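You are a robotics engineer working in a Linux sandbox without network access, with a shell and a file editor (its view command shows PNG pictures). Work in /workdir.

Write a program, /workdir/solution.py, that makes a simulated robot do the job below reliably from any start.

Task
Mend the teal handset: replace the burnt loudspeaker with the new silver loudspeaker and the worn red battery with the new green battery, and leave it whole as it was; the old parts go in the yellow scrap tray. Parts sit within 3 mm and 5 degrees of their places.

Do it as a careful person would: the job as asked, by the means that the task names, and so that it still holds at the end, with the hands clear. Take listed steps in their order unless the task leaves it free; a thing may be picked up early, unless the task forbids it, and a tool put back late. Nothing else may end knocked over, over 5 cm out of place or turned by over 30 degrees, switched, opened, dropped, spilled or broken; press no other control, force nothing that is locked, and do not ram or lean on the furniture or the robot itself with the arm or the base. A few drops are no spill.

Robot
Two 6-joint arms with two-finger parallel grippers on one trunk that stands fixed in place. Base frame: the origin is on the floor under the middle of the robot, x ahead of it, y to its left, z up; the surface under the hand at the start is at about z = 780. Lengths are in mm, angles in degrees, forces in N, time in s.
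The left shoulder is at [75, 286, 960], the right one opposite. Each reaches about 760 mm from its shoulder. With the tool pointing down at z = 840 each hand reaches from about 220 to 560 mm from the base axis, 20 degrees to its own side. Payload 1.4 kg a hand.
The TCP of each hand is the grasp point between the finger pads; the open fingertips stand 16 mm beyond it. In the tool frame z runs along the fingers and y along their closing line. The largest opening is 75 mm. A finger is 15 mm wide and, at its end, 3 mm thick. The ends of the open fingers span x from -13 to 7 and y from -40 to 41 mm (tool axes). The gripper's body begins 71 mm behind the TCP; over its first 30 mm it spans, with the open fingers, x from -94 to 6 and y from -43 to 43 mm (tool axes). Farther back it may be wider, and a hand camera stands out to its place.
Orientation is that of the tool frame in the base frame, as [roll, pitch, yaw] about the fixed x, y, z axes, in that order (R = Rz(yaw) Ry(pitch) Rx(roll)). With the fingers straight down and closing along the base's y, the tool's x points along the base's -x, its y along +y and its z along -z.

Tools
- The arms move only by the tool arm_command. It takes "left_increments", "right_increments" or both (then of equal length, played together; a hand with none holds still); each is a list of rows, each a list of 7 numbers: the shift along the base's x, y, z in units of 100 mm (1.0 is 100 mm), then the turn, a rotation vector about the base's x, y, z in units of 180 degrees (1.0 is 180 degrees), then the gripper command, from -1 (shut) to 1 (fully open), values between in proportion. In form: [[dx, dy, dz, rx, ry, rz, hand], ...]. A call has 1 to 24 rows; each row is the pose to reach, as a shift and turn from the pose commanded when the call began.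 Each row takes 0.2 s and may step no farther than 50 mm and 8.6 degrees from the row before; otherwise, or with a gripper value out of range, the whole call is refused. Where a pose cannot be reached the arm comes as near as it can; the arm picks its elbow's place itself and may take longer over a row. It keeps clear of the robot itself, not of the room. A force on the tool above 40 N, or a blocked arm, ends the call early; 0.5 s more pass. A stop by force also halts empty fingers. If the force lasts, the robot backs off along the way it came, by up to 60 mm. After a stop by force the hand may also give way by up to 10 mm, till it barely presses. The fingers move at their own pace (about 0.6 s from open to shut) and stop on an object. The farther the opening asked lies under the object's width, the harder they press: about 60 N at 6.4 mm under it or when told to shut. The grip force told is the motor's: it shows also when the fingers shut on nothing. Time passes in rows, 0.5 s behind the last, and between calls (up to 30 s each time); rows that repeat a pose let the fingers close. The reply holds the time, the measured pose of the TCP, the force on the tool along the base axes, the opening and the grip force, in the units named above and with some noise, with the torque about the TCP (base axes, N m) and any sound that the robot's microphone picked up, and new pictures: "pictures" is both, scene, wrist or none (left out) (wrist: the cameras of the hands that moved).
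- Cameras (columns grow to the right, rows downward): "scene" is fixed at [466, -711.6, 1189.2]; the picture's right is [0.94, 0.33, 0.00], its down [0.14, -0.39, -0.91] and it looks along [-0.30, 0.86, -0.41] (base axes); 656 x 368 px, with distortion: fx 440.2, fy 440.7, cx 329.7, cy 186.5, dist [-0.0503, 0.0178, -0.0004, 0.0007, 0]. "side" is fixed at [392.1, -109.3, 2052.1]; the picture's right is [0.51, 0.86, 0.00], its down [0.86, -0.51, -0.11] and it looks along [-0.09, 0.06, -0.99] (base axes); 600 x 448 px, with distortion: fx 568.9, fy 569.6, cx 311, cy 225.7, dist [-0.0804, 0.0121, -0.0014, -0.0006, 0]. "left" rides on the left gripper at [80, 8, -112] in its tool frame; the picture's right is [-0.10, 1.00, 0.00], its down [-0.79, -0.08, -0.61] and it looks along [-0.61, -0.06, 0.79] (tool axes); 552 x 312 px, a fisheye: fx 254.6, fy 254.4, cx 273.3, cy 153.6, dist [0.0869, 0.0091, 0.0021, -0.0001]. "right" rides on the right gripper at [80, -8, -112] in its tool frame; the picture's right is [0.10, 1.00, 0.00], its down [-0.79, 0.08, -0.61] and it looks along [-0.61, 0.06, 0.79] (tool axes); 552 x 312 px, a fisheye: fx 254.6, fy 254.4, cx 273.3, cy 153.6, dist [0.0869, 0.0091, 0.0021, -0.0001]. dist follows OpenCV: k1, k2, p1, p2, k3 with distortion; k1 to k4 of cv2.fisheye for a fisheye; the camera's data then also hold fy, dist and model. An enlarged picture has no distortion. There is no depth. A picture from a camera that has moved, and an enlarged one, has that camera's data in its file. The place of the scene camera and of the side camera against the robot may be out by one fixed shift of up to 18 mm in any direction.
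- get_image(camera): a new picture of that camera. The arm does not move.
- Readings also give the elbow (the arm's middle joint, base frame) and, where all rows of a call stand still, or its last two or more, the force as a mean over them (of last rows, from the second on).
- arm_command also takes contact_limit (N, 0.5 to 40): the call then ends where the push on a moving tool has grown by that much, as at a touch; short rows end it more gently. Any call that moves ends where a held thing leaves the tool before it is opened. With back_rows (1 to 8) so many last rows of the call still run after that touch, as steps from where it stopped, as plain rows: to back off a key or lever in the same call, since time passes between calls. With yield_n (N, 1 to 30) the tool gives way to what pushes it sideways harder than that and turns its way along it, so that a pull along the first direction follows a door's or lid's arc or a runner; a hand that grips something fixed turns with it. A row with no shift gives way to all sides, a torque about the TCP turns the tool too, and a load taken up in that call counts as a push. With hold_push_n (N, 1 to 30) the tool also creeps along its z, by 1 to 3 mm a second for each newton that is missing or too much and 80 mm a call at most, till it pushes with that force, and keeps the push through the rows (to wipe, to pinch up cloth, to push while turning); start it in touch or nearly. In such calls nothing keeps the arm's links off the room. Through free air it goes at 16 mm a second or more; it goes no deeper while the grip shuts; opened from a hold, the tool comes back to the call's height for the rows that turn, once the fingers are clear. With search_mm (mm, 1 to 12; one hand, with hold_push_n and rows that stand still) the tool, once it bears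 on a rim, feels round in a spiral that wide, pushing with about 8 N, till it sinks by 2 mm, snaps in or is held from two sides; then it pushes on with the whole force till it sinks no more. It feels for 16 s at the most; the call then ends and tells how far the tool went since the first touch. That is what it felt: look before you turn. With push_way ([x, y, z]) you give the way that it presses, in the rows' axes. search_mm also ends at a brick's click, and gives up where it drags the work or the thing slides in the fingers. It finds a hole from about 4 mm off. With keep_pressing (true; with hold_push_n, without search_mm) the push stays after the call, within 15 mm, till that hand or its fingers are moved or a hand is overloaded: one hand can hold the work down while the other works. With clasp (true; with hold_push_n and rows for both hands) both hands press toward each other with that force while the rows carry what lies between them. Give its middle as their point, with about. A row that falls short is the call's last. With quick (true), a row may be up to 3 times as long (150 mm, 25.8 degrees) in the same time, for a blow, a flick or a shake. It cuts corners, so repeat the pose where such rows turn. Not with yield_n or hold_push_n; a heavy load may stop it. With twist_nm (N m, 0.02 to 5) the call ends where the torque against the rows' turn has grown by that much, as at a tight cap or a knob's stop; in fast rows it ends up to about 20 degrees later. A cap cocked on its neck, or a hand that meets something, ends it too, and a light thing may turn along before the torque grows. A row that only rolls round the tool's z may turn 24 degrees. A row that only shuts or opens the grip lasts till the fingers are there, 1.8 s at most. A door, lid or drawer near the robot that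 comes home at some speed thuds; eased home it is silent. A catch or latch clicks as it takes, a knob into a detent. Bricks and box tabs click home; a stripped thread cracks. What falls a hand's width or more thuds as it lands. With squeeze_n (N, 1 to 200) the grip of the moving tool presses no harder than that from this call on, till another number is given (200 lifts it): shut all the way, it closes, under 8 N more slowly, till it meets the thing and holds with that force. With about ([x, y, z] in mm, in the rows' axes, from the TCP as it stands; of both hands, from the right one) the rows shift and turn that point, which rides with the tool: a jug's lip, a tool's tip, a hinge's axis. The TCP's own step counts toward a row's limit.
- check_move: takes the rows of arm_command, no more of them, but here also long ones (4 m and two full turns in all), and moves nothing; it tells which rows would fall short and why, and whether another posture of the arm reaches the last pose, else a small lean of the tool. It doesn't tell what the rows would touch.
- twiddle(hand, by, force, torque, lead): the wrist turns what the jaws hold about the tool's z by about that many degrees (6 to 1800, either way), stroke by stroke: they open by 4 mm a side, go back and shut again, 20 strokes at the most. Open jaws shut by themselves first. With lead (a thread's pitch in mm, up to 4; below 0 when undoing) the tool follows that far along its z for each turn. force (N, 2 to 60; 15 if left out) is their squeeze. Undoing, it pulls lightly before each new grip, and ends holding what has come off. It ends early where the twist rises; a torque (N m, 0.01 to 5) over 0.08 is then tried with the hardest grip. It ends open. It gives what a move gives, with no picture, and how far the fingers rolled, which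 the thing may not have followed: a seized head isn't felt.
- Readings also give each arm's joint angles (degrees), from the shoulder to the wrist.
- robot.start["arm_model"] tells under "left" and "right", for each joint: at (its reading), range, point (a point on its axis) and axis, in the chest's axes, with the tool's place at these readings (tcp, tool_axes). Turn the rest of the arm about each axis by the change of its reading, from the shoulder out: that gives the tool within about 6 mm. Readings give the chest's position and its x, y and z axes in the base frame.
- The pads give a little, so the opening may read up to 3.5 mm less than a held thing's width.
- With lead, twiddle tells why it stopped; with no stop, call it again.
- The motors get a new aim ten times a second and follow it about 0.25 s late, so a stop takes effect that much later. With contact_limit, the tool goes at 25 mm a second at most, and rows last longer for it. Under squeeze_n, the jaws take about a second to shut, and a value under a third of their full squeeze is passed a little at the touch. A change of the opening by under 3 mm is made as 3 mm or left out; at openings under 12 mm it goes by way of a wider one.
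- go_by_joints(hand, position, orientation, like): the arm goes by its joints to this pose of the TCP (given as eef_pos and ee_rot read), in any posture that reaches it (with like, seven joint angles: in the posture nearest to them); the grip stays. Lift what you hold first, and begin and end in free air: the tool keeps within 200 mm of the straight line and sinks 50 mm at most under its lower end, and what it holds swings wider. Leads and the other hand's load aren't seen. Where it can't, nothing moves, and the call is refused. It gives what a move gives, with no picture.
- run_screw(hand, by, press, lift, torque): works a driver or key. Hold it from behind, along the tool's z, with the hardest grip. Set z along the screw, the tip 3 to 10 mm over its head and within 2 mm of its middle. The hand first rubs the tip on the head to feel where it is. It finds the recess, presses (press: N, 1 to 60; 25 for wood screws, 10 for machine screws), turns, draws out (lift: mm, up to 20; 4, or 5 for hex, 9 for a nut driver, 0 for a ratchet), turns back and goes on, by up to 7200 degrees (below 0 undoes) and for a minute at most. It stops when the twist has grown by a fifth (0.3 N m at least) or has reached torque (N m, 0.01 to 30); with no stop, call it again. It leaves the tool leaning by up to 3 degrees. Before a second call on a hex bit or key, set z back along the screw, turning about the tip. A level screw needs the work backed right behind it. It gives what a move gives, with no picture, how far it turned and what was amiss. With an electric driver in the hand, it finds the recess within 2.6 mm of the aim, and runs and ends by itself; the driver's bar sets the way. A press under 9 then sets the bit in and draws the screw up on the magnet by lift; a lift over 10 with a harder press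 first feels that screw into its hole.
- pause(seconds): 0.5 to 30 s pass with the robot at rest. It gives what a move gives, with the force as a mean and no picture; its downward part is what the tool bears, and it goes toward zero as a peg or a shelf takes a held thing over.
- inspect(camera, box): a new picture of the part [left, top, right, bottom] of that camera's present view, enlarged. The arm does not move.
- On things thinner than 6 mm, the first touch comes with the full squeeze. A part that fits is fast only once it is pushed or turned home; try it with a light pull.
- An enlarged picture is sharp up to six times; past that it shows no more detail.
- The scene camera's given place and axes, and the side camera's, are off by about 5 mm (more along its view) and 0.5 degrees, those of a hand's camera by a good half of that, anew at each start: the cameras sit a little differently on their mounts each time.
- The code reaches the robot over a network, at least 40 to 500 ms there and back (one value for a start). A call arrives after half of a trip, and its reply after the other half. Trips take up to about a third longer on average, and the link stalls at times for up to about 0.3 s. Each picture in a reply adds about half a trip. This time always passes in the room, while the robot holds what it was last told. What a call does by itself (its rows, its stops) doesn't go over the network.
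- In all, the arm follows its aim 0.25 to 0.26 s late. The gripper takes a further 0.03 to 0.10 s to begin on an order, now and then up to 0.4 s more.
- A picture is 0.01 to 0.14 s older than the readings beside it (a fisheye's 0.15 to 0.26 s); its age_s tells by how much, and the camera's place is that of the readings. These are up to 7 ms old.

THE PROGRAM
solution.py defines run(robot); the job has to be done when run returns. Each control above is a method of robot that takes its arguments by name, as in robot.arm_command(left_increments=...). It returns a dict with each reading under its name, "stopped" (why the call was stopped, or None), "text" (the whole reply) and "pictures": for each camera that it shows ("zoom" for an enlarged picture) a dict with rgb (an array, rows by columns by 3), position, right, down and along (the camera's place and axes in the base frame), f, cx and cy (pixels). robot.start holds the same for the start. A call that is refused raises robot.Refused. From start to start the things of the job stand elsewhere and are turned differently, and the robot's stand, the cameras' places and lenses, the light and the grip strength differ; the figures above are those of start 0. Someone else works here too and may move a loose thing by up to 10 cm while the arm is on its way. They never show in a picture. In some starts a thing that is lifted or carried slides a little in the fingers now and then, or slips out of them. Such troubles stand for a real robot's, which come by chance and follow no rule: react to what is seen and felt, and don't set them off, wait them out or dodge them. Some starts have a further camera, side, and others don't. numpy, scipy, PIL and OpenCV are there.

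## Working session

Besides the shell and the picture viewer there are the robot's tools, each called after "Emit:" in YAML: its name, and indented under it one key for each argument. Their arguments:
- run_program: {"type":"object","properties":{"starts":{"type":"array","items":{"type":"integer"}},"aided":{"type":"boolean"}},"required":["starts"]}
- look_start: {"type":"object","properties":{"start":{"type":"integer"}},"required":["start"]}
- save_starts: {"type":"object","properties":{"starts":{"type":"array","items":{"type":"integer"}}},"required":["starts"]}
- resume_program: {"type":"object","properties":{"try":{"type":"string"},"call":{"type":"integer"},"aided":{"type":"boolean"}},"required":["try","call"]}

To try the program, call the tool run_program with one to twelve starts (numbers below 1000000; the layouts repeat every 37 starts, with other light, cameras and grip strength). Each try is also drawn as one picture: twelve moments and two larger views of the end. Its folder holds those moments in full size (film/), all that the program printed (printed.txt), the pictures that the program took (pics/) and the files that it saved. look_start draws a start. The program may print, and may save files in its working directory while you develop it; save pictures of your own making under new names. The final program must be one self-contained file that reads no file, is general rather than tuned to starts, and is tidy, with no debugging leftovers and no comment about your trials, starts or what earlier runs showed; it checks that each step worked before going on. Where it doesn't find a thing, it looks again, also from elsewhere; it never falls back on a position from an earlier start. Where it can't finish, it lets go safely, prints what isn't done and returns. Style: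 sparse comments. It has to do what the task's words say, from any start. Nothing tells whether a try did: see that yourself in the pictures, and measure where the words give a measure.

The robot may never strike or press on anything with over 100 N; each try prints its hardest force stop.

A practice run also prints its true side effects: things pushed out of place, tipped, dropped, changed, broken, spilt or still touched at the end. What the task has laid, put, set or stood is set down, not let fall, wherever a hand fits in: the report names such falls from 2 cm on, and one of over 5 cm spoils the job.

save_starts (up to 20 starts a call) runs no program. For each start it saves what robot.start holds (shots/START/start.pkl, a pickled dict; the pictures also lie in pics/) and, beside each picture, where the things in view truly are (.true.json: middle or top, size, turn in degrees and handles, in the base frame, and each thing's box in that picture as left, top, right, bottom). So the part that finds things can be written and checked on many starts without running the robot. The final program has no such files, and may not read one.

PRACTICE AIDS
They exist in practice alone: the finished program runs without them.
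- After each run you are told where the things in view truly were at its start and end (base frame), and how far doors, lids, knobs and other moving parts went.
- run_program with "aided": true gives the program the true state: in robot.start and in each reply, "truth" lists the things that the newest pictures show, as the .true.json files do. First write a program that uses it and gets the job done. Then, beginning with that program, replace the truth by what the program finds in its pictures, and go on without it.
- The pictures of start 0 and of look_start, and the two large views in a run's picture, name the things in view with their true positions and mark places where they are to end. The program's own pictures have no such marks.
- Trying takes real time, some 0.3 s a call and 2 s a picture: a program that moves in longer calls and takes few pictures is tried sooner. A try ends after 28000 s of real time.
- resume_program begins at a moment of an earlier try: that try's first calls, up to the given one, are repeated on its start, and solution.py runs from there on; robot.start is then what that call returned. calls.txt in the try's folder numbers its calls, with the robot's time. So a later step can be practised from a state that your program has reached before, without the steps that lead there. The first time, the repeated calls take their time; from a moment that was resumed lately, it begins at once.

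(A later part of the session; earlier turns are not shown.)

```bash
cd /workdir && awk '/^STEP 7/,/^STEP 8/' runs/045_start40/log.txt | cut -c1-260 | grep -v pause | head -70
```

```text
STEP 7 call 223
  * discard c223 burnt loudspeaker 38
  * take c223 burnt loudspeaker left lean 0 yaw 0
  * find c223 handset 
        c224 l t300 n4 [104.7 -63.3  19.6] -> [406.5 -50.4 108.3] F [-4.6  4.2 -1. ] op 74.6 q56/62
      see v45 c227 l handset 0.96 573 at [408.43 -54.37  17.07] [ 0.37  0.01 -2.54] moved [-0.09  1.35  0.36]
        c228 l t304 n2 [  0.6  33.7 -37.7] -> [406.9 -16.9  70.3] F [-4.7  5.  -0.7] op 31.9 q53/69
      see v46 c230 l handset 1.00 295 at [406.92 -53.12  17.13] [ 0.46  0.5  -2.1 ] moved [-1.56  1.19  0.05]
        c231 l t308 n2 [ -1.5   1.6 -19.2] -> [404.8 -14.6  51.3] F [ 1.3 -2.2  0.1] op 31.9 q56/65
      see v47 c233 l handset 1.00 266 at [407.4  -53.35  17.16] [ 0.37  0.48 -2.01] moved [ 0.49 -0.21  0.03]
        c234 l t311 n3 [  0.6  -0.3 -11.1] -> [404.9 -14.9  41.3] F [-0.5 -0.2 -0.1] op 31.9 q57/64
      see v48 c236 l handset 1.00 240 at [407.45 -53.66  17.08] [ 0.27  0.52 -1.96] moved [ 0.06 -0.32 -0.07]
        c237 l t314 n1 [ 0.3 -0.4 -0.6] -> [405.7 -15.4  40. ] F [-2.5  1.5 -0.3] op 31.9 q57/64
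      see v49 c239 l handset 1.00 235 at [407.48 -53.48  17.15] [ 0.28  0.51 -1.97] moved [0.02 0.19 0.07]
        c240 l t318 n3 [0. 0. 0.] -> [405.7 -15.4  39.7] F [ 1.2 -2.   1.1] op 18.7 q57/64
        c241 l t319 n3 [-0.1  0.  26.2] -> [405.6 -15.1  63.3] F [ 0.   0.4 -1.2] op 18.7 q54/68
      see v50 c243 l burnt_loudspeaker 1.00 56 at [408.54 -15.09  46.95] [ 1.22  0.37 -1.98] moved [-0.31  0.79  1.09]
  * carry_over c243 left scrap tray 
        c244 l t324 n10 [ -2.9 188.9  -0. ] -> [402.4 173.8  65.8] F [ 3.8 -1.7  0.2] op 18.7 q101/48
      see v51 c246 l burnt_loudspeaker 1.00 56 at [405.28 173.79  49.4 ] [ 1.43  0.03 -1.67] moved [ 0.13 -0.2  -0.02]
      see v52 c247 l scrap_tray 0.72 54 at [406.53 138.71  10.3 ] [ 1.5   0.39 -2.12] moved [ 1.9   3.34 -2.78]
      see v54 c249 l scrap_tray 0.89 57 at [396.51 149.36  -5.57] [ 1.48  0.61 87.62] moved [-13.6    7.87 -18.58]
PRINT Trying again: the scrap tray is not where it was.
  * let_go c249
  * lay c249 left 
        c250 l t329 n6 [ -3.5 103.8   0. ] -> [398.9 277.5  65.1] F [ 2.2 -0.1 -0.1] op 18.7 q111/45
        c252 l t332 n4 [  0.   -0.1 -33. ] -> [399.1 277.8  34. ] F [0.6 1.  1.6] op 18.7 q115/38
        c254 l t336 n13 [  0.   0. -24.] -> [399.1 278.   21. ] F [ 1.9 -0.5  1.6] op 18.7 q116/36  > stopped in row 9 (left hand): touch
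        c255 l t338 n13 [  0.   0. -24.] -> [399.1 277.9  21.1] F [ 2.  -0.7  1.1] op 18.7 q116/36  > stopped in row 4 (left hand): touch
        c256 l t339 n2 [0. 0. 0.] -> [399.5 277.8  20.3] F [ 0.7 -0.7  0. ] op 31.7 q116/35
        c257 l t341 n3 [ 0.4 -0.1 68.2] -> [399.8 277.9  88.6] F [-1.3 -0.2 -1.4] op 31.7 q109/50
  * discard c258 burnt loudspeaker 38
  * find c258 scrap tray
        c259 l t344 n4 [   2.  -126.2   15.6] -> [401.2 150.8 104.2] F [-2.4  1.1 -0.9] op 74.8 q94/56
      see v55 c261 l scrap_tray 0.94 111 at [404.42 134.94  12.55] [ 1.07  0.1  -1.84] moved [-0.09 -0.44 -0.45]
  * find c261 burnt loudspeaker 
        c262 l t347 n4 [ -2.5 127.5  -0. ] -> [399.6 278.9 103.5] F [ 1.  -0.5 -0.1] op 74.8 q107/53
      see v56 c264 l burnt_loudspeaker 1.00 56 at [401.8  280.09   5.5 ] [ 2.56  0.19 -1.66] moved [-0.37  2.68  0.89]
  * take c264 burnt loudspeaker left lean 0 yaw 0
  * find c264 burnt loudspeaker 
      see v57 c265 l burnt_loudspeaker 1.00 56 at [401.82 280.22   5.78] [ 3.17  0.28 -1.66] moved [0.01 0.14 0.27]
        c266 l t351 n2 [ -0.2  -0.  -51.2] -> [399.3 278.9  53.2] F [ 2.4 -0.9 -0.5] op 51.9 q112/43
      see v58 c269 l burnt_loudspeaker 1.00 56 at [401.91 278.2    5.91] [ 3.34  0.27 -1.66] moved [ 0.15 -2.01  0.24]
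        c270 l t356 n2 [  0.2  -0.9 -18.9] -> [399.4 276.4  34.4] F [-0.2  0.8  0.4] op 32.1 q114/39
      see v59 c272 l burnt_loudspeaker 1.00 56 at [401.85 277.     5.59] [ 3.34  0.3  -1.66] moved [-0.03 -1.21 -0.25]
        c273 l t359 n3 [ -0.2  -0.1 -11.5] -> [398.7 277.   23.2] F [-1.2  0.9  0.6] op 32.1 q114/37
      see v60 c275 l burnt_loudspeaker 1.00 56 at [401.92 276.46   5.55] [ 3.3   0.37 -1.66] moved [ 0.09 -0.54 -0.  ]
        c276 l t363 n3 [0. 0. 0.] -> [398.9 276.8  22.9] F [-1.   0.4  0.8] op 18.6 q114/37
        c277 l t364 n5 [ 0.1 -0.3 43.3] -> [398.6 277.   37.8] F [ 0.7  0.5 -1.8] op 9.5 q113/40  > stopped in row 2 (left hand): the held thing left the tool; the commanded pose is now the measured one
PRINT Trying again: the burnt loudspeaker slipped out of the fingers.
  * let_go c277
        c278 l t366 n3 [ 0.   0.  50.7] -> [398.1 277.3  88.1] F [ 0.7  0.2 -0.4] op 0.0 q108/51
  * discard c279 burnt loudspeaker 38
  * find c279 scrap tray
        c280 l t369 n4 [   3.5 -125.9   16.2] -> [401.7 151.7 106.5] F [-0.9  0.5 -0.9] op 75.0 q94/57
      see v61 c283 l scrap_tray 0.92 118 at [404.31 135.1   12.65] [ 0.94  0.13 -1.76] moved [-0.11  0.15  0.1 ]
  * find c283 burnt loudspeaker 
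        c284 l t374 n4 [ -3.3 126.7  -1.3] -> [398.6 278.7 104.3] F [ 1.6 -1.1 -1. ] op 75.0 q107/53
      see v62 c287 l burnt_loudspeaker 1.00 56 at [406.24 280.29   5.07] [ 2.45  0.22 -1.64] moved [ 4.57  3.54 -0.73]
  * take c287 burnt loudspeaker left lean 0 yaw 0
  * find c287 burnt loudspeaker 
        c288 l t378 n1 [5.  4.2 0.1] -> [403.2 282.7 104.5] F [-3.8 -0.7 -1.8] op 75.0 q106/53
      see v63 c290 l burnt_loudspeaker 1.00 56 at [406.14 282.37   5.3 ] [ 3.28  0.27 -1.64] moved [-0.16  2.09  0.14]
        c291 l t382 n2 [  0.1  -1.6 -52. ] -> [403.6 280.7  51.6] F [ 4.2 -0.2  0.1] op 50.1 q111/43
      see v64 c293 l burnt_loudspeaker 0.00 0 at [410.5  278.48   7.52] [ 3.28  0.27 -1.64] moved [ 4.45 -3.63  2.46]
PRINT Trying again: the burnt loudspeaker is not where it was.
  * let_go c293
        c294 l t385 n2 [ 0.1  0.1 36.6] -> [402.7 280.8  86.7] F [ 0.1  0.1 -2.4] op 32.0 q108/50
  * discard c295 burnt loudspeaker 38
  * find c295 scrap tray
```

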